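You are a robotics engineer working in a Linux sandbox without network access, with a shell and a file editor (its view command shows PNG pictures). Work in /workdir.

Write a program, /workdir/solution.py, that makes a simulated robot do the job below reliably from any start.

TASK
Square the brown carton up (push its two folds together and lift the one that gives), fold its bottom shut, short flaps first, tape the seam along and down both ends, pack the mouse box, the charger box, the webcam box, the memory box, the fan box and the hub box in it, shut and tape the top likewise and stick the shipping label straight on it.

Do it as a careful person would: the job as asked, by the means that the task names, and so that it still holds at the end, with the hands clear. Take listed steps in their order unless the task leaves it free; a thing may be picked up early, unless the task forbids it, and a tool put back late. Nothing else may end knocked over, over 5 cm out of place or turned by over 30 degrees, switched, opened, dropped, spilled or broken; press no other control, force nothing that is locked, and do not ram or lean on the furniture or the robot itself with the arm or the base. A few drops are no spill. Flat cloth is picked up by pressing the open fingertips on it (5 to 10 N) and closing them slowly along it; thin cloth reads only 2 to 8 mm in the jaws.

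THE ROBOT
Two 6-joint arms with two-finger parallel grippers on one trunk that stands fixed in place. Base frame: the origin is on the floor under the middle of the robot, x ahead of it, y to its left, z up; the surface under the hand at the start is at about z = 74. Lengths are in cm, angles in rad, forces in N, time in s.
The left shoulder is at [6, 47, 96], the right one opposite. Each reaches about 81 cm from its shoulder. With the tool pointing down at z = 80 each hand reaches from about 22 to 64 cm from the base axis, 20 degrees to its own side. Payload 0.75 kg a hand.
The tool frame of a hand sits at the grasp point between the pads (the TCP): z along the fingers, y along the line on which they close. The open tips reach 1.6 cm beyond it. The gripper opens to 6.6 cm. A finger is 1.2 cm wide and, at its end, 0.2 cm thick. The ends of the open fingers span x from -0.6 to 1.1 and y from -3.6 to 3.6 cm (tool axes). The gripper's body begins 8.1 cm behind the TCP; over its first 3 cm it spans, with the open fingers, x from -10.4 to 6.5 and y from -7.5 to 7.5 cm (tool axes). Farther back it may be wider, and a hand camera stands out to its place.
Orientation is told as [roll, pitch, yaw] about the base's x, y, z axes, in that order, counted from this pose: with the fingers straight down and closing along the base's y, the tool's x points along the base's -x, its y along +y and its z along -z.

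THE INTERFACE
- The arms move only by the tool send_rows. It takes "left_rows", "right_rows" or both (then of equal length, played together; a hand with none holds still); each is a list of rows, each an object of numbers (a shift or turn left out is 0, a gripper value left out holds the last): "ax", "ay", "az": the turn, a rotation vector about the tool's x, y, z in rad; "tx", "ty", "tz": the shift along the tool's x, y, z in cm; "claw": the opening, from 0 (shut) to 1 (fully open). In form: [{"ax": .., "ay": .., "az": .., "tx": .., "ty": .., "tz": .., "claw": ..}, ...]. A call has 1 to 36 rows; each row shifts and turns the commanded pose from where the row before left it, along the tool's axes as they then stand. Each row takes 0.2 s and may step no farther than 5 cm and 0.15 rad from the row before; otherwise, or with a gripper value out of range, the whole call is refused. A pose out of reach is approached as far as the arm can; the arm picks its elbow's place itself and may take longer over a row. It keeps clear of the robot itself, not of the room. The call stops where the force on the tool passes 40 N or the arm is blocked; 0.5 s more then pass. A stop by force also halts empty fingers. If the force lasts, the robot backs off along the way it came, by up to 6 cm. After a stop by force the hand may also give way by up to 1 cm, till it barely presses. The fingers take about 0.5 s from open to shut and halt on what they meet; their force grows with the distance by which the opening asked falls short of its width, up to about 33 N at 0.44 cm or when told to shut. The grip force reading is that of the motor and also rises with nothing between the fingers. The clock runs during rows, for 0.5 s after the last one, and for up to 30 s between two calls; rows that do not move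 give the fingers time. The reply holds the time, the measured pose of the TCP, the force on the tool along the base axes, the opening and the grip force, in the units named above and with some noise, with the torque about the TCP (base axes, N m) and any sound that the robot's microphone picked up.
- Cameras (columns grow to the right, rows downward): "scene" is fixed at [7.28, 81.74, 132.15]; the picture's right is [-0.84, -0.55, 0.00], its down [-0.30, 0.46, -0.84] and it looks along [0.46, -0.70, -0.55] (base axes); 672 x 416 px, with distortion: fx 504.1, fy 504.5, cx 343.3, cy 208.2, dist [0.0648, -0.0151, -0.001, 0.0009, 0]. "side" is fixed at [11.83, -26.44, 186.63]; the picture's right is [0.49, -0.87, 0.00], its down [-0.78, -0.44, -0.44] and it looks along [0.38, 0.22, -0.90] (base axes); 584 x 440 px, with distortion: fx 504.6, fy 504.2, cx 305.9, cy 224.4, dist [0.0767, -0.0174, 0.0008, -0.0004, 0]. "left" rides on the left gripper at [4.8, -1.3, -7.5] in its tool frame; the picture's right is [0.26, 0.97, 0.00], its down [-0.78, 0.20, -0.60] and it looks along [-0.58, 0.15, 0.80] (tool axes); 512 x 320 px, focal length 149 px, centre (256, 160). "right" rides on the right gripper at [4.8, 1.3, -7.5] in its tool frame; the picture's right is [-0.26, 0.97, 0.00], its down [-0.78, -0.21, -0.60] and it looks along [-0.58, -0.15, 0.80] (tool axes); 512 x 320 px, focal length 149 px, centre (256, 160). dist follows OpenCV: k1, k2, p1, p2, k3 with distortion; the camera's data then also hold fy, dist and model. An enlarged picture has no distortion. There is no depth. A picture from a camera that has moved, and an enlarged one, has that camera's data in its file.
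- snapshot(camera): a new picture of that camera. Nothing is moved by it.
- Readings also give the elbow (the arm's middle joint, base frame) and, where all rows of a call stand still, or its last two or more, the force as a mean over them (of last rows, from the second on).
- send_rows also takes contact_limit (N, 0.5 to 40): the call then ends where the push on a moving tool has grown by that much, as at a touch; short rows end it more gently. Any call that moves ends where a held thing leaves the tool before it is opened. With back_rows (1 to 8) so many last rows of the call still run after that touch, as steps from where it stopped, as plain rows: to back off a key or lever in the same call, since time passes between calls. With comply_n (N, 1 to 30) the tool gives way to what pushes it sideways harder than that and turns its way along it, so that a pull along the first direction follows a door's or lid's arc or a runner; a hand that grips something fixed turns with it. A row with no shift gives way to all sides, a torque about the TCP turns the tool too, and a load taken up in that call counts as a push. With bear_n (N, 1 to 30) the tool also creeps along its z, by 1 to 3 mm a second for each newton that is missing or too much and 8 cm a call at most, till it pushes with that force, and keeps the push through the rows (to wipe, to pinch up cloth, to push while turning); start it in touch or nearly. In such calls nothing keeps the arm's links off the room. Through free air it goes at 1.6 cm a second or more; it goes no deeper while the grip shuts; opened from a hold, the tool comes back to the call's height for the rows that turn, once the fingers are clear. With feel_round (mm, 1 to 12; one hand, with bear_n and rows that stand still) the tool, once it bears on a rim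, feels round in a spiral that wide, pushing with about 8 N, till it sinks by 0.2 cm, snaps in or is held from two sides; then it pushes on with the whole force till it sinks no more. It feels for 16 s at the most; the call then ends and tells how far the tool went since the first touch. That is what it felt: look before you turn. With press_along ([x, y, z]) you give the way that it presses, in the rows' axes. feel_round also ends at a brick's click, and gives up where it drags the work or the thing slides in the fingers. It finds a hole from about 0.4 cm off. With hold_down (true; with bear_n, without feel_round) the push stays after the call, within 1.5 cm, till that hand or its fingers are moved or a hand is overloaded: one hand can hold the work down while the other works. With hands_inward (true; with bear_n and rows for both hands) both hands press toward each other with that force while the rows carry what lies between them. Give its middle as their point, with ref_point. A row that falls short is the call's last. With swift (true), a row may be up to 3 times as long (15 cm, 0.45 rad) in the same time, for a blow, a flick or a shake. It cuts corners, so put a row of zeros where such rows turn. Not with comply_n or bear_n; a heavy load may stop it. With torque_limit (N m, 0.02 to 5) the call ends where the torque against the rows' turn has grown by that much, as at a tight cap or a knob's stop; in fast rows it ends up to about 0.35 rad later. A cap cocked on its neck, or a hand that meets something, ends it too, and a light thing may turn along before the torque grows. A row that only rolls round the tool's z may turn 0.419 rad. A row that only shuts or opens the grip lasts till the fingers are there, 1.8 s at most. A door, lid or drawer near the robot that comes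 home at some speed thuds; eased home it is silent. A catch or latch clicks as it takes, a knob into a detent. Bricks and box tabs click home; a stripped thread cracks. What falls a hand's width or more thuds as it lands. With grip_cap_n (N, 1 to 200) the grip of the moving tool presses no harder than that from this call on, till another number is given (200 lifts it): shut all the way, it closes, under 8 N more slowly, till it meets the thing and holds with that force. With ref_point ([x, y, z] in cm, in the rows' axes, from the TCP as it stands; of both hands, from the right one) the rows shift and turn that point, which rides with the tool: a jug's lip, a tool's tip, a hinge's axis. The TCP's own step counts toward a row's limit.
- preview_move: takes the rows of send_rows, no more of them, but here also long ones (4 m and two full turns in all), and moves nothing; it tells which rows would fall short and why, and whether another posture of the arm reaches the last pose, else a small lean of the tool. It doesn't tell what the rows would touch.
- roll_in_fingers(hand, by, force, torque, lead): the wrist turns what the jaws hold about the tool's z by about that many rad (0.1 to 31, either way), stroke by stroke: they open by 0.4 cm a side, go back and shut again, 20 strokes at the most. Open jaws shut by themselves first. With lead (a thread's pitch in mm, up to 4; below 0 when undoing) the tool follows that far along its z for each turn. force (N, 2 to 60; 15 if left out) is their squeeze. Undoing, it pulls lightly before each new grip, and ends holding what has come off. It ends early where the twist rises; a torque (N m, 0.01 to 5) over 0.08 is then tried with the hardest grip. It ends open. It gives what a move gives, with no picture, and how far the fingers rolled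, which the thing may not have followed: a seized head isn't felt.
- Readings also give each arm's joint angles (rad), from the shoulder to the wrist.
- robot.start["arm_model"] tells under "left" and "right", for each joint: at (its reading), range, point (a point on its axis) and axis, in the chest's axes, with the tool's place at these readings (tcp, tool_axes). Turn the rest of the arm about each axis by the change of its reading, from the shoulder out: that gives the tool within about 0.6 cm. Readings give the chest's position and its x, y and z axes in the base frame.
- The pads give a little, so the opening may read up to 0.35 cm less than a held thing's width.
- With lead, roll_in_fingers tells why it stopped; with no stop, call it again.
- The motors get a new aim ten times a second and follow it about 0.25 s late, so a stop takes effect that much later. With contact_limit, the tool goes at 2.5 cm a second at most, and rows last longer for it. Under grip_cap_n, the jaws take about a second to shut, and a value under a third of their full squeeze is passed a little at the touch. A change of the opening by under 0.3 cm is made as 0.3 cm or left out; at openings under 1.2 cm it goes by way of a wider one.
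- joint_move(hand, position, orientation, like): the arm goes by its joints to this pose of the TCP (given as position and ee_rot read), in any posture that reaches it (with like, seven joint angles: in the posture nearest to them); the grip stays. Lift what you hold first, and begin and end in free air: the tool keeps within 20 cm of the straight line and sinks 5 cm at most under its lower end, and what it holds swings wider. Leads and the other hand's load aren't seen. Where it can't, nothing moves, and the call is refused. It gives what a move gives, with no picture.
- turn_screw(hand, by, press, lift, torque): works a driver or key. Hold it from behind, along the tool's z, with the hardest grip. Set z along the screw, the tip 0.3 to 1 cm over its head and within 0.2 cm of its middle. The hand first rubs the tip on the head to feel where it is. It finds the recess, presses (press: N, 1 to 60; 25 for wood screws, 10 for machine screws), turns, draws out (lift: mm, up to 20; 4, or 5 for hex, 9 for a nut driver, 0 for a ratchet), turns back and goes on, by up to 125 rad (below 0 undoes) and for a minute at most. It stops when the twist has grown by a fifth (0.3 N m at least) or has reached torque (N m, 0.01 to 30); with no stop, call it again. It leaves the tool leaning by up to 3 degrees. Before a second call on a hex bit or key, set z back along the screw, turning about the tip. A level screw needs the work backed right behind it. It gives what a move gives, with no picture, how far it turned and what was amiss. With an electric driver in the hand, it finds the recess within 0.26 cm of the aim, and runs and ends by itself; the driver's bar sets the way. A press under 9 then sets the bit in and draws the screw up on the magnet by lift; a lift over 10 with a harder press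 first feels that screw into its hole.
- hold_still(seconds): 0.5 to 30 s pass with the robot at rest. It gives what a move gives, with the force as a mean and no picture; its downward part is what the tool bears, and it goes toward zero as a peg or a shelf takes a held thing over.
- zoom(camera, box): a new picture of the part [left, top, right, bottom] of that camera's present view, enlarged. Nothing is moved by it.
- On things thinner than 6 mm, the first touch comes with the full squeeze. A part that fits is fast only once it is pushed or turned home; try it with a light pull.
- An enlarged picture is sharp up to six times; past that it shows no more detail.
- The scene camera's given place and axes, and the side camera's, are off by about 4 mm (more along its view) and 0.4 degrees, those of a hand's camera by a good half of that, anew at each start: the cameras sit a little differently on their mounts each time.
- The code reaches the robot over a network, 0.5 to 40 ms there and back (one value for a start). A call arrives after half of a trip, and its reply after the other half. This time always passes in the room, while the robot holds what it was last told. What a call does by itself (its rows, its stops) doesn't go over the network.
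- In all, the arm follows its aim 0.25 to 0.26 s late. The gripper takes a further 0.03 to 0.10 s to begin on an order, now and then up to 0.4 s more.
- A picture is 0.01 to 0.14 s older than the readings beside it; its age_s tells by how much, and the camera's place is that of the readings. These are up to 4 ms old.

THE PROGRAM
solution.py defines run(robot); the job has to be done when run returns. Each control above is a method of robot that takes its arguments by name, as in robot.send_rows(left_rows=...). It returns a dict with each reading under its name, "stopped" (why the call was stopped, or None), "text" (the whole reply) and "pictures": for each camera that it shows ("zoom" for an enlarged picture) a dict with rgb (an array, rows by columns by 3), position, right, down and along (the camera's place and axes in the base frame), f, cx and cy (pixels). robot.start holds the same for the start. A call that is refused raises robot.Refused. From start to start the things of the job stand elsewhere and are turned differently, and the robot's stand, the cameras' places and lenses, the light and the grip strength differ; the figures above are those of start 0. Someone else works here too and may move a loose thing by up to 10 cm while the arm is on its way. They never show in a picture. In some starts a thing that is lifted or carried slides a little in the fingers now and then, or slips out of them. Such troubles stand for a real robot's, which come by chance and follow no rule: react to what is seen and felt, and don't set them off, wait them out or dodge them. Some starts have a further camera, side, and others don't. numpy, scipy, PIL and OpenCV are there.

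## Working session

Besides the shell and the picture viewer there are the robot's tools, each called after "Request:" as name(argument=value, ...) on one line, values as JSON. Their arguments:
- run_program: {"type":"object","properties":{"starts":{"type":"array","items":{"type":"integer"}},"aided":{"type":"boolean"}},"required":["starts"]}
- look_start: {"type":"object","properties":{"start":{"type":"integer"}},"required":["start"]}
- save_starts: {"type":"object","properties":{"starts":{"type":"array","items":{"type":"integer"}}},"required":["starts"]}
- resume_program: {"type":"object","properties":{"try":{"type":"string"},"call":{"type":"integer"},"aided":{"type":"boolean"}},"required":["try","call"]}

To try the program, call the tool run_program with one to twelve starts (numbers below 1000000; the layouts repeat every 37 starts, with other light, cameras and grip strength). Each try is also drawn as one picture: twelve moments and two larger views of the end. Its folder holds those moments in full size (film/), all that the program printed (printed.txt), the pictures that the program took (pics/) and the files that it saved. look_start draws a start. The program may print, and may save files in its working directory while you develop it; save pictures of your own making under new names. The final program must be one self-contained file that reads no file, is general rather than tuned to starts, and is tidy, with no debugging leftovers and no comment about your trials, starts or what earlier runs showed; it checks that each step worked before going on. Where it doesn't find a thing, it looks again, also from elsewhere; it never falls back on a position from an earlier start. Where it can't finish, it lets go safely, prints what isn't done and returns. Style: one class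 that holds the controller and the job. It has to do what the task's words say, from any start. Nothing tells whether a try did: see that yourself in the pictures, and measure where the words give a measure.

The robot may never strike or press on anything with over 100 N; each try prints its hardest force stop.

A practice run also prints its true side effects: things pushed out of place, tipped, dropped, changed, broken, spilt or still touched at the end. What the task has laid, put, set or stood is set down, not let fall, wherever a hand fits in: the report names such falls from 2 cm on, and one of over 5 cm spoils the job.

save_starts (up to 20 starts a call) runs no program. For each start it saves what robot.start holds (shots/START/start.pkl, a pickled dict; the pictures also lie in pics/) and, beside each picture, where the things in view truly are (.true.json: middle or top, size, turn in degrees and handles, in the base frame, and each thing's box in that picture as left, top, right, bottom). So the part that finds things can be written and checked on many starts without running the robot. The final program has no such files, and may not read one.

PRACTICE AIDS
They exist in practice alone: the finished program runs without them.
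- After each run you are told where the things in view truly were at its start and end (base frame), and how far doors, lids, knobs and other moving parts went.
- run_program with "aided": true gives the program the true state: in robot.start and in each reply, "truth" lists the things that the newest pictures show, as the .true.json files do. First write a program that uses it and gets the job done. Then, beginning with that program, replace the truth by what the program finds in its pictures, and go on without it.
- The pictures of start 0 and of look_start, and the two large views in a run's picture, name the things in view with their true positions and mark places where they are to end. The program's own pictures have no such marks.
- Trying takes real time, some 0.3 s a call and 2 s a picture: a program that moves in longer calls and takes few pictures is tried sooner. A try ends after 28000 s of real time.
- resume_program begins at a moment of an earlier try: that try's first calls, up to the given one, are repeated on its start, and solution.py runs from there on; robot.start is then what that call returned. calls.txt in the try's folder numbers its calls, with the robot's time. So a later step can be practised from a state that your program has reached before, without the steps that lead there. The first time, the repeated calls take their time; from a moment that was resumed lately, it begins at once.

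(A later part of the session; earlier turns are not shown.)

```bash
cd /workdir && cat p/c_see.py; cat build tail.py
```

```text
# ---------------------------------------------------------------- seeing

def view_of(camera, picture, joints, hidden):
    """A picture without distortion, with the solids that may hide things in it."""
    u, _, vt = np.linalg.svd(np.column_stack([picture['right'], picture['down'], picture['along']]))
    return SimpleNamespace(camera=camera, joints=joints, rgb=picture['rgb'], told=(vec(*picture['position']), u @ vt),
                           focal=picture['f'], middle=vec(picture['cx'], picture['cy']), hidden=hidden, pose=None,
                           size=vec(*picture['rgb'].shape[1::-1]), shades=np.log(picture['rgb'].astype('f4') + 30))


def camera_pose(view, error):
    """Where the camera truly stood, given the error of its arm or of its mount."""
    if view.joints is None:
        return view.told[0] + error[:3], turn(error[3:]) @ view.told[1]
    place, axes = compose(inverse(forward(view.camera, view.joints)[0]), view.told)
    return compose(forward(view.camera, view.joints, error)[0], (place + error[12:15], turn(error[15:]) @ axes))


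def project(view, points):
    local = (points - view.pose[0]) @ view.pose[1]
    return local[..., :2] / np.maximum(local[..., 2:], 1e-3) * view.focal + view.middle


def within(view, pixels):
    return ((pixels > 1) & (pixels < view.size - 2)).all(-1)


def sample(image, pixels, outside=0):
    flat = pixels.reshape(-1, pixels.shape[-2], 2).clip(-999, 9999).astype('f4')
    values = cv2.remap(image, flat, None, cv2.INTER_LINEAR, borderValue=outside)
    return values.reshape(pixels.shape[:-1] + image.shape[2:])


def shadow(view, solids):
    """The pixels that the solids cover."""
    mask = np.zeros(view.rgb.shape[:2], 'u1')
    for ends in corners(solids[distances(view.pose[0][None], solids)[:, 0] > .5]):
        points = np.linspace(*ends[BOX_EDGES.T], 12).reshape(-1, 3)
        points = points[(points - view.pose[0]) @ view.pose[1][:, 2] > 1]
        if len(points) > 2:
            cv2.fillConvexPoly(mask, cv2.convexHull(project(view, points).astype('i4')), 1)
    return mask > 0


def between(values, low, high, soft):
    return np.clip(np.minimum(values - low, high - values) / soft + .5, 0, 1)


# Ranges of hue, saturation and brightness, in a picture that is balanced so that the table looks like WOOD.
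WOOD = vec(.5, .41, .325)
ANY_HUE = -99, 299
COLOURS = {'hub': [(ANY_HUE, (-1, .5), (-1, .29)), (ANY_HUE, (-1, .17), (0, 9))], 'white': [(ANY_HUE, (-1, .19), (.42, 9))],
           'fan': [((-30, 14), (.3, 2), (.2, 9))], 'memory': [((80, 175), (.16, 2), (.1, 9))],
           'webcam': [((40, 70), (.5, 2), (.3, 9))], 'mouse': [((190, 255), (.2, 2), (.15, 9))],
           'card': [((32, 62), (.22, .62), (.2, 9))], 'gun': [((-30, 14), (.35, 2), (.2, 9)), ((10, 44), (.56, 2), (.2, 9))]}
COLOUR_OF = {'charger': 'white', 'feeder': 'white', 'label': 'white', 'lying': 'card', 'tube': 'card', 'crate': 'card'}


def balanced(view):
    """The picture's hue, saturation and brightness."""
    hsv = cv2.cvtColor(cv2.GaussianBlur(view.rgb.astype('f4'), (0, 0), 1.2) * (WOOD / view.wood).astype('f4'), cv2.COLOR_RGB2HSV)
    return wrap(hsv[..., 0] - 90, 360) + 90, hsv[..., 1], hsv[..., 2]


def evidence(view, kind, others):
    """For each pixel: from -1 to 1, whether it has this kind of thing's colour, and whether it is in sight."""
    channels = balanced(view)
    like = np.max([np.prod([between(c, *r, soft) for c, r, soft in zip(channels, ranges, (4, .1, .1))], 0)
                   for ranges in COLOURS[COLOUR_OF.get(kind, kind)]], 0)
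    sight = ~shadow(view, view.hidden)
    return np.dstack([np.where(shadow(view, others), -.5, 2 * like - 1) * sight, sight]).astype('f4')


def grid(middle, half_x, half_y, step):
    x, y = (np.arange(-(half // step), half // step + 1) * step for half in (half_x, half_y))
    return middle + np.dstack(np.meshgrid(x, y)) @ np.eye(3)[:2]


def spots(item, views, images, half_x, half_y, count=5):
    """The places round the thing's own where there is a patch of its colour and size."""
    painted = placed(shape(item.kind, item.angles)[2], item.pose)
    ends = corners(painted).reshape(-1, 3)
    middle, size = ends.mean(0), np.sqrt(np.ptp(ends[:, :2], axis=0).prod()) / 2.5
    points = grid(middle, half_x + size, half_y + size, 1.)
    colour, sight = np.sum([sample(image, project(view, points)) for view, image in zip(views, images)], 0).transpose(2, 0, 1)
    colour = (colour - .3) / (sight + .3)
    patch = cv2.morphologyEx(colour, cv2.MORPH_TOPHAT, np.ones((int(2.2 * size) * 2 + 1,) * 2, 'u1'))
    patch = cv2.GaussianBlur(patch, (0, 0), size * .7)
    peaks = np.flatnonzero((patch == cv2.dilate(patch, np.ones((7, 7), 'u1'))) & (patch > .4 * patch.max()))
    return item.pose[0] - middle + points.reshape(-1, 3)[peaks[np.argsort(-patch.flat[peaks])[:count]]]


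def search(item, views, images, radius, turns):
    """The thing, shifted and turned on the level to where its outline best fits its colour."""
    _, edges, painted = shape(item.kind, item.angles)
    edges = edges[::max(1, len(edges) // 120)]
    shifts = grid(0 * UP, radius, radius, max(.5, radius / 8)).reshape(-1, 3)
    score, seen = np.zeros((2, len(turns), len(shifts)))
    for view, image in zip(views, images):
        for i, angle in enumerate(turns):
            pose = item.pose[0], turn(UP * angle) @ item.pose[1]
            ends = edges @ pose[1].T + pose[0]
            aside = max(.55, radius / 8) * unit(np.cross(ends[:, 1] - ends[:, 0], ends[:, 0] - view.pose[0]))
            points = np.vstack([ends.mean(1) + aside, ends.mean(1) - aside])
            inside = crossed(view.pose[0], points, placed(painted, pose), 9)
            rim = np.tile(inside[:len(ends)] != inside[len(ends):], 2)
            if rim.any():
                values = sample(image, project(view, points[rim] + shifts[:, None]))
                score[i] += values[..., 0] @ (2. * inside[rim] - 1) / rim.sum()
                seen[i] += values[..., 1].mean(1)
    score /= seen + .3
    i, j = np.unravel_index(score.argmax(), score.shape)
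    return thing(item.kind, item.pose[0] + shifts[j], 0, item.angles, turn(UP * turns[i]) @ item.pose[1]), score[i, j]


def world_edges(item):
    return shape(item.kind, item.angles)[1] @ item.pose[1].T + item.pose[0]


def edge_marks(view, ends, solids, reach):
    """Across each edge that is in sight: where, in cm from it, the picture has edges, and how clear they are."""
    eye = view.pose[0]
    probes = np.linspace(ends[:, 0], ends[:, 1], 7, axis=1)[:, 1:-1]
    pixels = project(view, probes)
    scale = view.focal / np.maximum((ends.mean(1) - eye) @ view.pose[1][:, 2], 1)
    along = (pixels[:, -1] - pixels[:, 0])
    index = np.flatnonzero(within(view, pixels).all(1) & (norm(along) > np.maximum(2.5, .3 * scale)))
    points = probes[index, ::2].reshape(-1, 3)
    covered = crossed(eye, points, grown(solids, -np.minimum(.04, solids[:, 1] / 2)), 1 - .1 / norm(points - eye))
    index = index[~(covered | crossed(eye, points, view.hidden)).reshape(-1, 3).any(1)]
    if not len(index):
        return None
    normal, scale = unit(along[index]) @ [[0, 1], [-1, 0]], scale[index]
    step = np.maximum(reach / 14, .6 / scale)
    offsets = np.arange(-16, 17) * step[:, None]
    grid = pixels[index, :, None] + (normal * scale[:, None])[:, None, None] * offsets[:, None, :, None]
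    profile = sample(view.shades, grid.clip(0, view.size - 1)).mean(1)
    contrast = norm(profile[:, 2:] - profile[:, :-2])
    before, peak, after = contrast[:, :-2], contrast[:, 1:-1], contrast[:, 2:]
    fine = .5 * (after - before) / np.maximum(2 * peak - before - after, 1e-6)
    clear = ((peak > before) & (peak >= after)) * peak ** 2 / (peak ** 2 + .07 ** 2)
    return SimpleNamespace(view=view, index=index, pixels=project(view, ends[index].mean(1)), normal=normal / scale[:, None],
                           offsets=offsets[:, 2:-2] + fine.clip(-.5, .5) * step[:, None], clear=clear,
                           noise=np.hypot(.07, .5 / scale))


def edge_shifts(marks, ends):
    return np.concatenate([((project(m.view, ends[m.index].mean(1)) - m.pixels) * m.normal).sum(1) for m in marks])


def fit(item, views, others, freedom, reaches=(1., .5)):
    """The thing, moved within its freedom till its edges lie on those of the pictures.

    Its quality is the share of the edges in sight that were found, its doubt the uncertainty that is left.
    """
    free = np.flatnonzero(freedom)
    basis = np.diag(freedom)[free]
    moved, best = np.zeros(len(free)), item
    for reach in reaches:
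        ends, solids = world_edges(best), np.vstack([solids_of(best), others])
        marks = [m for m in (edge_marks(view, ends, solids, reach) for view in views) if m]
        if not marks:
            return SimpleNamespace(**{**vars(item), 'quality': 0., 'doubt': freedom + 9, 'marks': []})
        slopes = np.column_stack([edge_shifts(marks, world_edges(nudged(item, moved @ basis + 1e-3 * b))) / 1e-3 for b in basis])
        offsets, clear, noise = (np.concatenate([getattr(m, key) for m in marks]) for key in ('offsets', 'clear', 'noise'))
        step = np.zeros(len(free))
        for width in np.r_[np.geomspace(reach / 2.5, .04, 8), .04, .04]:
            spread = np.hypot(width, noise)
            chance = clear * np.exp(-.5 * ((offsets - (slopes @ step)[:, None]) / spread[:, None]) ** 2)
            total = chance.sum(1)
            target, weight = (chance * offsets).sum(1) / (total + 1e-9), total / (total + .15) / spread ** 2
            normal = slopes.T @ (slopes * weight[:, None]) + np.eye(len(free))
            step = np.linalg.solve(normal, slopes.T @ (weight * target) - moved)
        moved += step
        best = nudged(item, moved @ basis)
    best.quality = np.average(np.minimum(total / .6, 1), weights=1 / noise)
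    best.doubt = np.zeros(len(freedom))
    best.doubt[free] = freedom[free] * np.sqrt(np.diag(np.linalg.inv(normal)))
    best.marks = marks, target, weight
    return best


ON_TABLE = vec(2, 2, 0, 0, 0, .3)
ALL_ROUND = np.radians(np.arange(-180, 180, 12))
HALF_ROUND = np.radians(np.arange(-90, 90, 12))


def best_match(item, views, others, freedom, turns, half=None):
    """The thing as the pictures show it, near its own place or, with a half size, in a field round that."""
    images = [evidence(view, item.kind, others) for view in views]
    radius = 2.5 if item.kind in BOXES else 4
    places = [item.pose[0]] if half is None else spots(item, views, images, *half)
    found = []
    for place in places:
        guess = thing(item.kind, place, 0, item.angles, item.pose[1])
        near = [i for i, view in enumerate(views) if within(view, project(view, place))] or [0]
        some = [views[i] for i in near], [images[i] for i in near]
        if half is not None:
            guess = search(guess, *some, 2 * radius, turns)[0]
        guess, colour = search(guess, *some, radius, turns if half is None else np.radians(np.arange(-12, 13, 4)))
        found.append(fit(guess, views, others, freedom))
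        found[-1].colour = colour
    return max(found, key=lambda match: match.quality + match.colour, default=None)


# ---------------------------------------------------------------- calibration

CALIBRATION_POSTURES = np.array([PARK, (-.18, .11, 2.12, 1.65, 1.09, 1.41), (1.04, .9, .57, -.32, 2.02, .35),
                                 (.92, -.7, 2.8, -1.78, .63, -.44), (1.11, .8, .62, -.9, 1.55, -2.23),
                                 (.08, .31, 1.61, .48, 1.46, -1.15), (1.38, .47, 1.72, 1.66, -1.16, 1.22)])
ARM_SPREAD = np.r_[np.radians([1, 1, 1, 4, 3, 4]), .5, .5, .2, np.radians([.4] * 3), [.2] * 3, np.radians([.23] * 3)]
MOUNT_SPREAD = np.r_[[.4] * 3, np.radians([.4] * 3)]
SLOPE = mix(UP, AHEAD, np.radians(30))
FEATURE_PLANES = ((vec(70, 35, TABLE) + 36 * SLOPE, -SLOPE, (70, 38), 9), (vec(75, 60, 76), -AHEAD, (120, 55), 7))


def features(view, corner, down, size, scale):
    """Features of the picture as it falls on a plane: their places on it, rays, descriptors and sizes."""
    plane = np.array([-ACROSS, down]) / scale
    pixels = project(view, corner + np.dstack(np.meshgrid(*(np.arange(n * scale) for n in size))) @ plane)
    image = sample(cv2.cvtColor(view.rgb, cv2.COLOR_RGB2GRAY), pixels)
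    sift = cv2.SIFT_create(1500, contrastThreshold=.02, enable_precise_upscale=True)
    mask = cv2.erode(within(view, pixels).astype('u1'), np.ones((9, 9), 'u1'))
    points = list({point.pt: point for point in sift.detect(image, mask)}.values())
    if len(points) < 6:
        return None
    for point in points:
        point.angle = 0
    points, descriptors = sift.compute(image, points)
    places = corner + np.array([point.pt for point in points]) @ plane
    return (places, unit((places - view.pose[0]) @ view.pose[1]),
            np.sqrt(descriptors / descriptors.sum(1, keepdims=True)), np.log([point.size for point in points]))


def matched_rays(views):
    """Rays of two views that meet the same feature: rows of both views' numbers and both rays."""
    rows = []
    for plane in FEATURE_PLANES:
        found = [(i, f) for i, f in enumerate(features(view, *plane) for view in views) if f]
        for (i, a), (j, b) in itertools.combinations(found, 2):
            cost = 2 - 2 * a[2] @ b[2].T
            cost[(norm(a[0][:, None] - b[0]) > 10) | (np.abs(a[3][:, None] - b[3]) > .5)] = 9
            partner, two = cost.argmin(1), np.partition(cost, 1, axis=1)[:, :2]
            good = (cost.argmin(0)[partner] == np.arange(len(cost))) & (two[:, 0] < .6 * np.minimum(two[:, 1], .5))
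            if good.sum() >= 6:
                rows.append(np.c_[np.tile([i, j], (good.sum(), 1)), a[1][good], b[1][partner[good]]])
    return np.vstack(rows) if rows else np.zeros((0, 8))


def ray_misses(views, rays):
    """The angle by which the rays of each pair pass each other."""
    eyes, axes = (np.array(part) for part in zip(*(view.pose for view in views)))
    i, j = rays[:, :2].astype(int).T
    first, second = np.einsum('nij,nj->ni', axes[i], rays[:, 2:5]), np.einsum('nij,nj->ni', axes[j], rays[:, 5:])
    a, b = np.cross(eyes[j] - eyes[i], first), np.cross(eyes[j] - eyes[i], second)
    return (a * second).sum(1) / (np.hypot(norm(a), norm(b)) + 1e-3)


def adjust(views, errors, rays, widths, fitted=()):
    """The errors of arms and mounts that make the rays meet and the edges of things on the table fit."""
    spread = {c: ARM_SPREAD if c in HANDS else MOUNT_SPREAD for c in errors}
    bounds = np.cumsum([len(s) for s in spread.values()])
    state = np.concatenate([errors[c] / spread[c] for c in errors] + [np.zeros(3 * len(fitted))])
    edge_weight = [item.marks[2] / 2 for item in fitted]

    def misses(state):
        *parts, moves = np.split(state, bounds)
        errors.update({c: part * spread[c] for c, part in zip(errors, parts)})
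        for view in views:
            view.pose = camera_pose(view, errors[view.camera])
        out = [ray_misses(views, rays)]
        for item, (x, y, yaw) in zip(fitted, moves.reshape(-1, 3)):
            ends = world_edges(nudged(item, np.r_[x, y, 0, 0, 0, yaw / 5, 0 * item.angles]))
            out.append(edge_shifts(item.marks[0], ends) - item.marks[1])
        return np.concatenate(out)

    for width in widths:
        miss = misses(state)
        slopes = np.column_stack([(misses(state + 1e-4 * e) - miss) / 1e-4 for e in np.eye(len(state))])
        step = 0 * state
        for _ in range(5):
            rest = (miss + slopes @ step)[:len(rays)]
            weight = np.concatenate([1 / (1 + (rest / width) ** 2) ** 2 / (2 * width) ** 2] + edge_weight)
            step = -np.linalg.solve(slopes.T @ (slopes * weight[:, None]) + np.eye(len(state)), slopes.T @ (weight * miss) + state)
        state = state + step
    return (np.abs(misses(state)[:len(rays)]) < .004).sum()


#!/usr/bin/env python3
"""./build [final] [run=069_start4 from=3] [to=5] [keep=1] [stop=N] [pre=code]"""
import sys,glob,pickle,re
src=''.join(open(f).read().rstrip('\n')+'\n\n\n' for f in sorted(glob.glob('/workdir/p/[a-z]_*.py')))
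src=re.sub(r'\n\n\n(    # -----)',r'\n\n\1',src).rstrip('\n')+'\n'
O={}
for a in sys.argv[1:]:
    k,_,v=a.partition('='); O[k]=int(v) if v.isdigit() else v
if 'final' not in O:
    if 'run' in O:
        O['state']='/workdir/runs/%s/s%d.pkl'%(O['run'],O['from']); print('resume',O['run'],'call',pickle.load(open(O['state'],'rb'))[1])
    src=src.replace('for tries_left in 2, 1, 0:','for tries_left in range(OPT.get("tries", 2), -1, -1):')
    src+=open('/workdir/tail.py').read()+'OPT = %r\n'%O
compile(src,'solution.py','exec'); open('/workdir/solution.py','w').write(src)


# ======================= DEV TAIL
import pickle, sys, time, traceback, re, os
np.set_printoptions(precision=2, suppress=True, linewidth=190)
LOG = open('log.txt', 'w', buffering=1)
def log(*a): print(*a, file=LOG)
def caller():
    f = sys._getframe(2); out = []
    while f and len(out) < 3:
        n = f.f_code.co_name
        if n not in ('move', 'play', 'find', 'spot', 'move_gun', 'wrapped', 'run', 'work', '<lambda>', 'call', 'attempt'): out.append('%s:%d' % (n, f.f_lineno))
        if n == 'wrapped': break
        f = f.f_back
    return ' '.join(out)
class Proxy:
    def __init__(s, r): s.r = r; s.n = 0; s.start = r.start; s.Refused = r.Refused; s.T = {}; s.t = 0; s.fresh = {}
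    def __getattr__(s, k):
        def call(**kw):
            try: out = getattr(s.r, k)(**kw)
            except s.Refused as e: log('  REFUSED', k, str(e)[:200]); raise
            s.n += 1; s.t = out.get('t', s.t)
            for t in out.get('truth') or []: s.T[t['name']] = t; s.fresh[t['name']] = s.n
            for l in out['text'].split('\n'):
                if 'heard' in l or 'out of reach' in l: log('   ', s.n, l[:160])
            if out.get('stopped'): log('  STOPPED', s.n, out['stopped'])
            return out
        return call
def truth_of(P, name, item):
    T = P.robot.T; ok = lambda n: n in T and P.robot.fresh[n] > P.robot.n - 6
    def d(c, yaw, per):
        return 'err %s %.1f' % (item.pose[0] - c, np.degrees(wrap(heading(item.pose[1][:, 0]) - np.radians(yaw), per)))
    if name in BOXES and ok(name + ' box'):
        t = T[name + ' box']; return d(t['centre'], t['yaw'], SQUARE) + ' tilt %s' % t.get('tilt')
    if name == 'gun' and ok('red tape gun'): t = T['red tape gun']; return d(t['centre'], t['yaw'], 2 * np.pi) + ' tilt %s' % t.get('tilt')
    if name in ('feeder', 'label') and ok('shipping label'): t = T['shipping label']; return d(t['centre'], t['yaw'], SQUARE)
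    if name == 'carton':
        s = ''
        if ok('brown carton'):
            t = T['brown carton']; s = 'T %s %s' % (t['centre'], t['yaw'])
            if item.kind == 'lying': s = d(t['centre'], t['yaw'], SQUARE)
            else:
                c = [compose(item.pose, (k * HALF_WIDTH * mix(ACROSS, AHEAD, item.angles[0]) + k * .15 * ACROSS, np.eye(3)))[0] for k in (1, -1)]
                c = min(c, key=lambda c: norm(c - t['centre'])); s = 'err %s %.1f' % (c - t['centre'], np.degrees(wrap(heading(item.pose[1][:, 0]) - np.radians(t['yaw']), SQUARE)))
        return s + ' ' + ' '.join('%s%s=%.0f' % (n.split()[2][0] + n.split()[2][1], n.split()[3][0], t['now']) for n, t in sorted(T.items()) if 'now' in t and 'carton' in n and ok(n))
    return ''
def overlay(views, items, name):
    ims = []
    for v in views[:8]:
        im = v.rgb[..., ::-1].copy()
        for it in items:
            e = world_edges(it); m = edge_marks(v, e, solids_of(it), .5)
            for a, b in project(v, e[m.index]) if m else (): cv2.line(im, tuple((a * 16).astype(int).tolist()), tuple(((a + .6 * (b - a)) * 16).astype(int).tolist()), (255, 0, 255), 1, cv2.LINE_AA, 4)
        ims.append(cv2.resize(im, (int(330 * im.shape[1] / im.shape[0]), 330), interpolation=cv2.INTER_AREA))
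    if ims: cv2.imwrite(name + '.jpg', np.hstack(ims))
def show(item): return '%s %s yaw %.1f%s' % (item.kind, item.pose[0], np.degrees(heading(item.pose[1][:, 0])), ' %s' % np.degrees(item.angles).round() if len(item.angles) else '')
def keep(views):
    return [SimpleNamespace(**{**vars(v), 'shades': None, 'rgb': cv2.imencode('.jpg', v.rgb, [1, 97])[1]}) for v in views]
class Dev(Packer):
    def spot(s, name, item, views, *a, **k):
        global best_match
        real, got = best_match, []
        def spy(*a, **k): got.append(real(*a, **k)); return got[-1]
        best_match = spy
        try: m = super().spot(name, item, views, *a, **k)
        finally: best_match = real
        g = m or got[-1]; tag = 'f%04d_%s' % (s.robot.n, name)
        if g:
            log('  ', s.robot.n, 'spot' if m else 'MISS', name, show(g), 'q%.2f c%.2f' % (g.quality, getattr(g, 'colour', 0)), 'moved %.1f' % norm(g.pose[0] - item.pose[0]), '|', truth_of(s, name, g), '|', caller())
            if len(views) < 9: overlay(views, [g], tag)
        else: log('  ', s.robot.n, 'NOTHING', name)
        if len(views) < 9 and OPT.get('keep'): pickle.dump((name, item, keep(views), a, s.solids(name), s.robot.T), open(tag + '.pkl', 'wb'))
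        return m
    def look(s, *a, **k):
        s.last = super().look(*a, **k); return s.last
    def gauge(s, hand, *a, **k):
        name = s.arm[hand].held; before = s.arm[hand].grasp; it = s.things[name]; old = thing(it.kind, it.pose[0], 0, it.angles, it.pose[1])
        out = super().gauge(hand, *a, **k); g = s.arm[hand].grasp; tag = 'f%04d_held' % s.robot.n
        log('  ', s.robot.n, 'gauge', name, 'slid', before[1].T @ (g[0] - before[0]), np.degrees(turn_of(before[1].T @ g[1])).round(1), 'w %.2f' % s.width(hand), '|', truth_of(s, name, s.things[name]), '|', caller())
        overlay(s.last, [s.things[name]], tag)
        if OPT.get('keep'): pickle.dump((name, old, keep(s.last), a, s.solids(name), s.robot.T), open(tag + '.pkl', 'wb'))
        return out
    def play(s, paths, *a, **k):
        try: return super().play(paths, *a, **k)
        finally:
            if OPT.get('v', 1): log('    .', s.robot.n, 't%.0f' % s.robot.t, ' '.join('%s %s lag%s F%s w%.2f' % (h[0], s.at(h)[0].round(1), s.lag(h).round(1), np.round(s.reading[h + '_force']), s.width(h)) for h in paths), caller())
            if s.robot.n >= OPT.get('stop', 1e9): raise SystemExit
    def steps(s):
        def wrap_step(i, title, step):
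            def wrapped():
                s.last = None
                if i not in s.saved: pickle.dump(({k: v for k, v in vars(s).items() if k != 'robot'}, s.robot.n), open('s%d.pkl' % i, 'wb'))
                s.saved.append(i)
                log('STEP', i, title, 'call', s.robot.n, 't %.0f' % s.robot.t, 'real %.0f' % (time.time() - T0))
                try: return step()
                except Exception as e:
                    log('ERROR', i, s.robot.n, repr(e), ['%s:%d' % (x.name, x.lineno) for x in traceback.extract_tb(e.__traceback__)[1:] if x.name not in ('play', 'spot')]); raise
            return title, wrapped
        return [wrap_step(i, *st) for i, st in enumerate(super().steps())][OPT.get('from', 0):OPT.get('to', 99)]
T0 = time.time()
def run(robot):
    P = Proxy(robot)
    if 'state' in OPT:
        p = Dev.__new__(Dev); d, P.n = pickle.load(open(OPT['state'], 'rb')); vars(p).update(d); p.robot = P; p.resumed = True
    else: p = Dev(P)
    p.saved = []
    try:
        if 'pre' in OPT: exec(open('/workdir/x/%s.py' % OPT['pre']).read(), {**globals(), 's': p})
        p.work()
    except SystemExit: log('stopped as asked')
    except Exception as e: log('ABORT', traceback.format_exc()[-900:] if not isinstance(e, RuntimeError) else e)
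    log('END call', P.n, 't %.0f' % P.t, 'real %.0f' % (time.time() - T0))
```

```bash
cd /workdir && cat p/a_geo.py; cat x/insp.py; cat sm sl px sub.py
```

```text
"""Sets up a carton, packs six boxes in it, tapes it shut and labels it.

Lengths are in cm. A pose is a pair of a place and a matrix whose columns are its axes.
"""
import functools
import itertools
from types import SimpleNamespace

import cv2
import numpy as np
from scipy.spatial.transform import Rotation

HANDS = LEFT, RIGHT = 'left', 'right'
SIDE = {LEFT: 1, RIGHT: -1}
AHEAD, ACROSS, UP = np.eye(3)
DOWNWARD = np.diag([-1., 1., -1.])
TABLE = 74.
TIP = 1.6
FULL_OPENING = 6.6


# ---------------------------------------------------------------- geometry

def vec(*values):
    return np.array(values, float)


def norm(v):
    return np.linalg.norm(v, axis=-1)


def unit(v):
    return v / np.maximum(norm(v), 1e-9)[..., None]


def turn(vector):
    """The matrix of a rotation vector."""
    return cv2.Rodrigues(np.asarray(vector, float))[0]


def turn_of(matrix):
    """The rotation vector of a matrix."""
    return Rotation.from_matrix(matrix).as_rotvec()


def wrap(angle, period=2 * np.pi):
    return (angle + period / 2) % period - period / 2


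def heading(v):
    return np.arctan2(v[1], v[0])


def mix(a, b, angle):
    """The direction that is turned from a toward b by the angle."""
    return a * np.cos(angle) + b * np.sin(angle)


def at_height(point, z):
    return vec(point[0], point[1], z)


def axes_from(z, x):
    """Axes with this z, and with their x as near to the given one as can be."""
    z = unit(z)
    x = unit(x - (x @ z) * z)
    return np.column_stack([x, np.cross(z, x), z])


def fingertips(point, z, x):
    """The tool pose that has the ends of the fingers at the point."""
    axes = axes_from(z, x)
    return point - TIP * axes[:, 2], axes


def shifted(pose, by):
    return pose[0] + by, pose[1]


def compose(outer, inner):
    return outer[0] + outer[1] @ inner[0], outer[1] @ inner[1]


def inverse(pose):
    return -pose[1].T @ pose[0], pose[1].T


def block(low, high, pose=(np.zeros(3), np.eye(3))):
    """A solid box between two corners, as five rows: its middle, its half size and its three axes."""
    low, high = vec(*low), vec(*high)
    return np.vstack([pose[0] + pose[1] @ (low + high) / 2, np.abs(high - low) / 2, pose[1].T])


def placed(solids, pose):
    out = solids @ pose[1].T
    out[:, 0] += pose[0]
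    out[:, 1] = solids[:, 1]
    return out


def grown(solids, by):
    out = solids.copy()
    out[:, 1] += by
    return out


CORNERS = np.array(list(itertools.product((-1., 1.), repeat=3)))
BOX_EDGES = np.array([(i, i | bit) for bit in (1, 2, 4) for i in range(8) if not i & bit])


def corners(solids):
    return solids[:, :1] + (CORNERS * solids[:, 1:2]) @ solids[:, 2:]


def box_edges(solids, piece=2.5):
    """The edges of boxes, cut into short pieces, without those across thin sheets."""
    pieces = []
    for solid, ends in zip(solids, corners(solids)):
        for (i, j), length in zip(BOX_EDGES, np.repeat(2 * solid[1, ::-1], 4)):
            if length > 1:
                cuts = np.linspace(ends[i], ends[j], int(length / piece + 1.5))
                pieces.append(np.stack([cuts[:-1], cuts[1:]], 1))
    return np.vstack(pieces)


def ring_edges(middle, radius, count=16):
    angles = np.linspace(0, 2 * np.pi, count + 1)[:, None]
    points = middle + radius * (1 + 3.3 / count ** 2) * mix(AHEAD, ACROSS, angles)
    return np.stack([points[:-1], points[1:]], 1)


def distances(points, solids):
    """How far each point lies outside each solid."""
    beyond = np.abs((points - solids[:, :1]) @ solids[:, 2:].transpose(0, 2, 1)) - solids[:, 1:2]
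    return norm(np.maximum(beyond, 0)) + np.minimum(beyond.max(-1), 0)


def crossed(eye, points, solids, reach=1.):
    """Whether the line of sight to each point meets a solid within this share of the way."""
    axes = solids[:, 2:].transpose(0, 2, 1)
    start, way = (eye - solids[:, :1]) @ axes, (points - eye) @ axes + 1e-9
    first, second = (-solids[:, 1:2] - start) / way, (solids[:, 1:2] - start) / way
    enter, leave = np.minimum(first, second).max(-1), np.maximum(first, second).min(-1)
    return ((enter < leave) & (enter > 0) & (enter < reach)).any(0)


def lattice(solids, step):
    """Points all through the solids."""
    points = []
    for solid in solids:
        steps = [np.linspace(-half, half, int(np.ceil(2 * half / step)) + 1) for half in solid[1]]
        points.append(solid[0] + np.array(list(itertools.product(*steps))) @ solid[2:])
    return np.vstack(points)


# ---------------------------------------------------------------- the arms
# Joints are counted as on the right arm. An arm's error holds the offsets of its six joints, the
# shift and the turn of its base, and the shift and the turn of its camera.

SHOULDER = {hand: vec(6, 47 * SIDE[hand], 96) for hand in HANDS}
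MIRROR = {LEFT: vec(-1, 1, 1, -1, 1, -1), RIGHT: np.ones(6)}
UPPER_ARM, ELBOW_OFFSET, FOREARM, WRIST_TO_TOOL = np.hypot(30, 5.955), np.arctan2(5.955, 30), 30., 19.97
LOWEST = vec(-3.054, -1.815, .5, -3.054, -1.8326, -3.054)
HIGHEST = vec(3.054, 1.2217, 3.1067, 3.054, 2.199, 3.054)
FLANGE = np.array([[0., 0, 1], [0, 1, 0], [-1, 0, 0]])
NO_ERROR = np.zeros(18)
PARK = vec(-.3, -.4, 1.95, 0, 1.6, 0)


def forward(hand, joints, error=NO_ERROR):
    """The tool's pose, the places of elbow and wrist, and the joints' axes."""
    q = joints + error[:6]
    base = turn(error[9:12]) @ turn(UP * q[0])
    shoulder = SHOULDER[hand] + error[6:9]
    elbow = shoulder + UPPER_ARM * base @ mix(UP, AHEAD, q[1] + ELBOW_OFFSET)
    forearm = base @ turn(ACROSS * (q[1] + q[2] - np.pi / 2))
    wrist = elbow + FOREARM * forearm[:, 0]
    rolled = forearm @ turn(AHEAD * q[3])
    end = rolled @ turn(ACROSS * q[4]) @ turn(AHEAD * q[5])
    axes = base[:, 2], base[:, 1], base[:, 1], forearm[:, 0], rolled[:, 1], end[:, 0]
    return (wrist + WRIST_TO_TOOL * end[:, 0], end @ FLANGE), elbow, wrist, np.array(axes)


def backward(hand, pose, error, near=None, margin=.03):
    """The joints for a pose, in the posture nearest to the given joints; None if it is out of reach."""
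    base = turn(error[9:12])
    wrist = base.T @ (pose[0] - WRIST_TO_TOOL * pose[1][:, 2] - SHOULDER[hand] - error[6:9])
    span = norm(wrist)
    if not 5 < span < UPPER_ARM + FOREARM - .15:
        return None
    lean = np.arctan2(norm(wrist[:2]), wrist[2])
    upper = lean - np.arccos((UPPER_ARM ** 2 + span ** 2 - FOREARM ** 2) / (2 * UPPER_ARM * span)) - ELBOW_OFFSET
    lower = lean + np.arccos((FOREARM ** 2 + span ** 2 - UPPER_ARM ** 2) / (2 * FOREARM * span))
    end = (base @ turn(UP * heading(wrist)) @ turn(ACROSS * (lower - np.pi / 2))).T @ pose[1] @ FLANGE.T
    roll, pitch = np.arctan2(end[1, 0], -end[2, 0]), np.arccos(np.clip(end[0, 0], -1, 1))
    spin = np.arctan2(end[0, 1], end[0, 2])
    postures = [vec(heading(wrist), upper, lower - upper, *rest) - error[:6]
                for rest in ((roll, pitch, spin), (wrap(roll + np.pi), -pitch, wrap(spin + np.pi)))]
    joints = postures[0]
    if near is not None:
        for posture in postures:
            posture[3::2] = near[3::2] + wrap(posture[3::2] - near[3::2])
        joints = min(postures, key=lambda posture: np.abs(posture - near).sum())
    return joints if (joints > LOWEST + margin).all() and (joints < HIGHEST - margin).all() else None


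def sag_and_friction(hand, joints, load):
    """How far the soft joints hang from their aim, and how far they trail it."""
    (tool, axes), elbow, wrist, spins = forward(hand, joints)
    pivots = np.array([SHOULDER[hand], SHOULDER[hand], elbow, wrist, wrist, wrist])

    def levers(point):
        return (np.cross(UP, point - pivots) * spins).sum(1) / 30

    gripper = levers(wrist + 8 * axes[:, 2])
    weight = gripper[1] + levers(wrist)[1] + .7 * levers(elbow)[1]
    sag = np.radians([0, .2 + .31 * weight, .35, 2.2 * gripper[3], .9 * gripper[4], 0])
    friction = np.radians([.22, .48 + .15 * weight, .48, .27, .3, .22])
    return sag + load * levers(tool) * vec(0, 1, 1, 3, 3, 0) * .0015, friction


HAND_BODY = np.array([block((-3.5, -7.5, -11), (2.5, 7.5, -7.5)), block((-11, -2.2, -14.5), (-5.5, 2.2, -9.7)),
                      block((-6, -3, -23), (3, 3, -11)), block((4, -2.5, -8.7), (6.3, 2.5, -6.6))])
PLATFORM = np.array([block((-30, -62, 80), (18, 62, 83.3))]
                    + [block((-1, 40 * side, 83), (13, 54 * side, 100)) for side in (-1, 1)])


def finger_solids(opening):
    """The tapering fingers as steps, in the tool's axes."""
    return np.array([block((-.6 - .29 * back, side * opening / 2, TIP - back - 1.1),
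                           (.6 + .29 * back, side * (opening / 2 + .25 + .27 * back), TIP - back + .9))
                     for side in (-1, 1) for back in (.9, 2.9, 4.9, 6.9)])


def arm_solids(hand, joints, error, opening):
    pose, elbow, wrist, axes = forward(hand, joints, error)
    links = [block((-4, -4, -4), (4, 4, norm(end - start) + 3), (start, axes_from(end - start, axes[1])))
             for start, end in ((SHOULDER[hand], elbow), (elbow, wrist))]
    return np.vstack([links, placed(np.vstack([HAND_BODY, finger_solids(opening)]), pose)])


def inspect(s,tag):
    F=s.things['carton'].pose; W=lambda *p:compose(F,(vec(*p),np.eye(3)))[0]; ims=[]
    s.park(LEFT)
    for eyes,pt in (([W(23,y,z) for y in(-8,-12,-16) for z in (9,13)],W(11,0,3)),([W(-20,y,z) for y in(-6,-12) for z in (14,18)],W(-11,0,3))):
        s.peer(RIGHT,eyes,pt); log('eye',compose(s.at(RIGHT),s.mount[RIGHT])[0]-F[0])
        V=s.look(pt,7,[RIGHT]); ims+=[v.rgb for v in V if v.camera==RIGHT]
    s.park(RIGHT); ims+=[v.rgb for v in s.look(W(0,0,4),13)]
    cv2.imwrite(tag+'.jpg',np.hstack([cv2.resize(i,(int(330*i.shape[1]/i.shape[0]),330)) for i in ims])[...,::-1])
#!/bin/bash
# summary of all starts of the newest (or given) run
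R=${1:-$(ls -t /workdir/runs | head -1 | cut -d_ -f1)}
for d in $(ls -d /workdir/runs/${R}_* | sort -t_ -k2.6n); do echo "== $(basename $d): $(grep STEP $d/log.txt | tail -1 | cut -c1-60) | $(tail -1 $d/log.txt | cut -c1-60)"; grep -E "ERROR|STOPPED|REFUSED|MISS|NOTHING|Traceback|Error:|out of reach" $d/log.txt | grep -v ABORT | cut -c1-${W:-230} | head -${N:-6}; done
#!/bin/bash
# ./sl RUN STEP [v]: log of one step
d=$(ls -d /workdir/runs/$1* | head -1)
awk -v s="$2" '/^STEP/{on=($2==s)} on' $d/log.txt | { [ -n "$3" ] && cat || grep -v "^    \."; } | sed -E 's/ +/ /g; s/\[ /[/g; s/ \]/]/g' | cut -c1-${W:-210}
#!/bin/bash
cd /workdir; f=$1; shift; PYTHONPATH=$PYTHONPATH:/workdir python3 x/$f.py "$@"
def sub(f,a,b,n=1):
    f='/workdir/p/'+{'a':'a_geo','b':'b_things','c':'c_see','d':'d_poses','e':'e_arms','f':'f_look','g':'g_job'}.get(f,f)+'.py'
    s=open(f).read(); assert s.count(a)>=1,('missing',a); assert n==0 or s.count(a)==n,('count',s.count(a),a); open(f,'w').write(s.replace(a,b))
def rep(f,a,z,b):
    """replace from a up to (not including) z"""
    f='/workdir/p/'+{'a':'a_geo','b':'b_things','c':'c_see','d':'d_poses','e':'e_arms','f':'f_look','g':'g_job'}.get(f,f)+'.py'
    s=open(f).read(); assert s.count(a)==1,(s.count(a),a); i=s.index(a); j=s.index(z,i+1) if z else len(s); open(f,'w').write(s[:i]+b+s[j:])
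```

```bash
cd /workdir && ls runs/072_start7 | head -30; cat runs/072_start7/printed.txt | head -30; ./sl 072 5 v | cut -c1-190; cat shots/7/pics/*scene.true.json 2>/dev/null | head -c 2500; ls shots/7 shots/7/pics
```

```text
calls.txt
f0161_carton.jpg
f0161_carton.pkl
f0169_carton.jpg
f0169_carton.pkl
f0175_carton.jpg
f0175_carton.pkl
f0189_carton.jpg
f0189_carton.pkl
f0193_carton.jpg
f0193_carton.pkl
f0202_carton.jpg
f0202_carton.pkl
f0208_carton.jpg
f0208_carton.pkl
f0218_carton.jpg
f0218_carton.pkl
f0222_carton.jpg
f0222_carton.pkl
f0236_carton.jpg
f0236_carton.pkl
f0243_carton.jpg
f0243_carton.pkl
f0255_carton.jpg
f0255_carton.pkl
f0263_carton.jpg
f0263_carton.pkl
f0269_carton.jpg
f0269_carton.pkl
f0279_carton.jpg
STEP 5 shut and tape the bottom call 263 t 474 real 177
 . 264 t477 l [36.2 7.3 105.8] lag[0.2 0. -0.3] F[-2. 1. 1.] w0.00 travel:993 approach:1002 hover:1077
 . 265 t480 r [35.9 -19.9 106.] lag[0. -0.2 -0.1] F[-1. -1. 2.] w0.00 travel:993 approach:1002 hover:1077
 269 spot carton tube [37.93 -6.16 87.1] yaw 0.0 [2. 86. 94. 0. 0.] q0.87 c0.53 moved 0.1 | err [-0.21 0.1 0.] 0.0 bab=0 baw=92 frb=0 leb=85 lew=88 rib=86 riw=88 | hover:1078 close_long_flap
 . 270 t482 l [36.2 4.9 98.] lag[0.2 -0. -0.1] F[2. 0. 3.] w0.00 r [36. -17.3 98.] lag[0.1 -0.2 -0.1] F[-0. 1. 2.] w0.00 close_long_flaps:1463 tape_seam:1597
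 . 271 t483 l [35.9 4.8 97.9] lag[-0. -0.1 -0.1] F[6. -4. -1.] w0.00 settle:901 close_long_flaps:1464 tape_seam:1597
 . 272 t484 r [36. -17.2 98.] lag[0.1 -0. -0.1] F[0. 0. -4.] w0.00 settle:901 close_long_flaps:1464 tape_seam:1597
 . 273 t487 l [36.3 -2.9 93.3] lag[0.3 0. 0.7] F[-4. 6. 5.] w0.00 r [36.4 -10.5 93.3] lag[0.4 0.3 1.7] F[1. -3. 14.] w0.00 close_long_flaps:1465 tape_seam:1597
 . 274 t489 l [36.3 -6. 93.3] lag[0.3 0.1 0.2] F[-4. 7. 4.] w0.00 close_long_flaps:1466 tape_seam:1597
 . 275 t491 l [36.3 -6.6 93.2] lag[0.3 -0.5 2.1] F[2. -0. 14.] w0.00 r [35.8 -10.9 94.2] lag[-0.1 -0.1 -0.2] F[-0. 0. -4.] w0.00 close_long_flaps:1467 tape_seam:1597
 . 276 t492 r [36. -22.9 101.5] lag[0.1 -0. 0.1] F[4. 2. -1.] w0.00 close_long_flaps:1468 tape_seam:1597
 279 spot carton tube [37.96 -6.3 87.1] yaw -0.5 [1. 90. 90. 88. 89.] q0.88 c0.58 moved 0.1 | err [-0.21 0.05 0.] 0.5 bab=88 baw=91 frb=90 leb=90 lew=89 rib=90 riw=89 | close_long_flaps:1470
 . 280 t495 r [36.3 -32.8 87.] lag[0.3 -0.1 0.1] F[-3. -2. 1.] w4.62 travel:993 approach:1002 hover:1077
 283 spot gun gun [40.79 -31.03 76.9] yaw -0.0 q0.93 c0.76 moved 0.0 | err [-0.11 0.17 0.] -0.0 tilt 0 | hover:1078 take_gun:1565 tape_seam:1598
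 . 284 t497 r [36.1 -32.9 80.9] lag[0.1 -0.2 0.] F[1. 1. 3.] w4.62 take_gun:1567 tape_seam:1598
 . 285 t498 r [36. -32.6 80.9] lag[-0. 0.2 -0.] F[-5. -3. 1.] w4.62 settle:901 take_gun:1568 tape_seam:1598
 . 286 t499 r [36. -32.6 76.9] lag[-0. 0.1 0.] F[1. 1. 2.] w4.62 take_gun:1569 tape_seam:1598
 . 287 t501 r [35.9 -32.6 76.9] lag[-0. 0.1 -0.] F[-0. -1. 6.] w2.18 grip:875 take_gun:1571 tape_seam:1598
 . 288 t508 r [47.2 -26.2 117.6] lag[0.1 -0.2 -0.1] F[8. -1. -4.] w2.18 take_gun:1575 tape_seam:1598
 . 289 t511 r [51.6 -6.5 115.2] lag[-0.3 -0.1 0.5] F[-9. -4. -6.] w2.18 roll:1595 tape_seam:1600
 292 gauge gun slid [0.19 0.13 -0.09] [-0. 1.7 -0.2] w 2.18 | err [-0.12 0.05 -0.02] 0.8 tilt 92 | gauge_gun:1581 tape_seam:1601
 294 spot carton tube [37.96 -6.29 87.1] yaw -0.5 [1. 90. 90. 88. 89.] q0.95 c0.68 moved 0.0 | err [-0.21 0.06 0.] 0.5 bab=88 baw=91 frb=90 leb=90 lew=89 rib=90 | tape_seam:1602
 . 295 t512 r [51.8 -6.4 114.8] lag[0.1 -0. -0.1] F[4. 1. -8.] w2.18 roll:1595 tape_seam:1603
 . 296 t514 r [51.1 -6.4 107.4] lag[-0.1 -0.1 0.5] F[0. 1. -2.] w2.18 roll:1595 tape_seam:1605
 . 297 t519 r [50.6 -6.7 110.8] lag[0.5 -0.4 -0.3] F[4. 0. -8.] w2.40 roll:1595 tape_seam:1606
 . 298 t522 r [46.4 -6.4 114.] lag[-0. -0.1 -0.1] F[8. 4. -4.] w2.18 roll:1595 tape_seam:1608
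 299 heard: rip
 . 299 t526 r [50.4 -6.8 111.7] lag[0. -0.4 0.5] F[-8. -4. -4.] w2.18 roll:1595 tape_seam:1609
 . 300 t528 r [46.5 -6.5 114.] lag[0.1 -0.2 -0.1] F[9. 4. -4.] w2.18 roll:1595 tape_seam:1608
 301 heard: rip, rip
 . 301 t532 r [42.7 -6.7 113.3] lag[-0.1 -0.4 2.1] F[7. 2. 5.] w2.18 roll:1595 tape_seam:1609
 . 302 t534 l [36.4 0.2 93.2] lag[0.4 -0.3 1.9] F[-2. 1. 14.] w0.00 tape_seam:1610
 303 heard: rip, rip, rip
 . 303 t539 r [27.3 -6.6 113.2] lag[-0.1 -0.4 2.] F[5. 2. 6.] w2.18 roll:1595 tape_seam:1611
 . 304 t542 r [22.2 -6.2 113.] lag[-0. -0.1 0.1] F[6. 4. -5.] w2.18 roll:1595 tape_seam:1612
 . 305 t545 r [8.5 -7. 102.4] lag[0.1 -0.1 0.4] F[0. 1. -0.] w2.18 roll:1595 tape_seam:1613
 . 306 t552 r [10.2 -6.6 103.4] lag[0. -0.1 0.2] F[-0. 0. -10.] w2.52 roll:1595 tape_seam:1614
 309 gauge gun slid [0.37 -0.05 -0.47] [-3.3 3.1 -2.8] w 2.52 | err [0.35 0.47 1.47] 5.7 tilt 90 | gauge_gun:1581 tape_seam:1615
 310 heard: snap
 . 310 t557 r [17.1 -6.3 120.8] lag[-0.1 -0.2 0.] F[1. 2. -6.] w2.46 roll:1595 tape_seam:1616
 . 311 t558 l [36.3 10.9 101.] lag[0.2 -0.1 -0.3] F[4. -4. -1.] w0.00 tape_seam:1617
 . 312 t561 r [37.3 -22.5 121.5] lag[-0.2 -0.2 0.3] F[-5. 0. -7.] w2.34 tape_seam:1618
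 . 313 t563 r [46.5 -26.3 118.4] lag[-0.1 -0.3 0.4] F[-6. 0. -7.] w2.32 put_gun_back:1584 tape_seam:1619
 316 gauge gun slid [-0.58 -0.15 0.19] [3.2 -0.8 -0.8] w 2.32 | err [0.19 0.05 1.21] 5.7 tilt 89 | gauge_gun:1581 put_gun_back:1585 tape_seam:1619
 . 317 t571 r [36.3 -33.1 77.1] lag[0.2 -0.2 0.3] F[0. 0. -1.] w2.18 put_gun_back:1586 tape_seam:1619
 . 318 t572 r [36.2 -33.1 76.9] lag[0.1 -0.1 0.] F[1. 1. 2.] w4.58 grip:875 release:883 put_gun_back:1587
 . 319 t574 r [36. -33. 88.8] lag[-0. -0.1 -0.1] F[-1. -0. -4.] w4.58 put_gun_back:1589 tape_seam:1619
 322 spot gun gun [41.94 -30.81 76.9] yaw 4.0 q0.91 c0.77 moved 1.2 | err [-0.16 0.19 0.] -0.0 tilt 0 | put_gun_back:1590 tape_seam:1619
{"time_s": 0.0, "things": [{"name": "brown carton", "centre": [38.3, 10.3, 74.2], "size": [22.0, 10.1, 0.4], "yaw": -70.0, "tilt": 0, "foot_top_z": [74.0, 74.3]}, {"name": "mouse box", "centre": [47.7, 34.4, 75.9], "size": [5.6, 9.6, 3.8], "yaw": -76.0, "tilt": 0, "foot_top_z": [74.0, 77.8], "box": [211, 191, 258, 221]}, {"name": "brown carton inside", "top": [34.1, 8.8, 82.3], "size": [20.8, 14.8], "yaw": -70.0}, {"name": "charger box", "centre": [32.4, 45.8, 75.7], "size": [4.8, 9.0, 3.4], "yaw": 35.0, "tilt": 0, "foot_top_z": [74.0, 77.4], "box": [140, 190, 182, 215]}, {"name": "webcam box", "centre": [61.7, 29.8, 76.3], "size": [5.0, 7.0, 4.6], "yaw": -133.0, "tilt": 0, "foot_top_z": [74.0, 78.6], "box": [278, 187, 312, 213]}, {"name": "memory box", "centre": [44.0, 44.7, 75.0], "size": [4.2, 8.0, 2.0], "yaw": -122.0, "tilt": 0, "foot_top_z": [74.0, 76.0], "box": [191, 192, 227, 205]}, {"name": "fan box", "centre": [53.6, 48.4, 75.2], "size": [5.4, 5.6, 2.4], "yaw": -87.0, "tilt": 0, "foot_top_z": [74.0, 76.4], "box": [227, 179, 254, 195]}, {"name": "hub box", "centre": [60.6, 19.7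, 75.2], "size": [3.6, 7.4, 2.4], "yaw": -98.0, "tilt": 0, "foot_top_z": [74.0, 76.4], "box": [290, 211, 326, 229]}, {"name": "shipping label", "centre": [61.9, -39.9, 81.5], "size": [7.6, 11.4, 0.0], "yaw": -82.0, "tilt": 0, "foot_top_z": [81.4, 81.6], "box": [441, 299, 539, 353]}, {"name": "brown carton front bottom flap", "centre": [29.7, 7.3, 74.2], "handles": [[25.5, 9.5, 74.2]], "moves": "turns", "axis": [-0.33, 0.94, 0.0], "pivot": [33.6, 8.6, 74.2], "now": 0.0, "shut_open": [90.0, 0.0], "box": [139, 265, 217, 307]}, {"name": "brown carton left bottom flap", "centre": [29.1, 10.2, 74.8], "handles": [[26.9, 6.7, 74.9]], "moves": "turns", "axis": [0.33, -0.94, 0.03], "pivot": [32.9, 11.6, 74.8], "now": 0.0, "shut_open": [90.0, 0.0], "box": [140, 250, 221, 290]}, {"name": "brown carton back bottom flap", "centre": [35.1, -7.8, 75.1], "handles": [[33.2, -12.2, 75.1]], "moves": "turns", "axis": [0.33, -0.94, 0.0], "pivot": [38.9, -6.5, 75.1], "now": 0.0, "shut_open": [90.0, 0.0], "box": [183, 274, 298, 339]}, {"name": "brown carton left wall", "centre": [37.3, 13.1, 74.8], "moves": "turns", "axis": [-0.94, -0.33, 0.0], "pivot": [40.0, 5.6, 74.9], "now": 2.0, "shut_open": [90.0, 0.0], "box": [176, 236, 260, 273]}, {"name": "brown carton right bottom flap", "centre": [36.4, -10.5, 74.5], "handles": [[32.5, -9.2, 74.4]], "moves": "turns", "axis": [-0.33, 0.94, -0.03], "pivot":shots/7:
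pics
start.pkl

shots/7/pics:
000_left.json
000_left.png
000_left.true.json
000_right.json
000_right.png
000_right.true.json
000_scene.json
000_scene.png
000_scene.true.json
000_side.json
000_side.png
000_side.true.json
```

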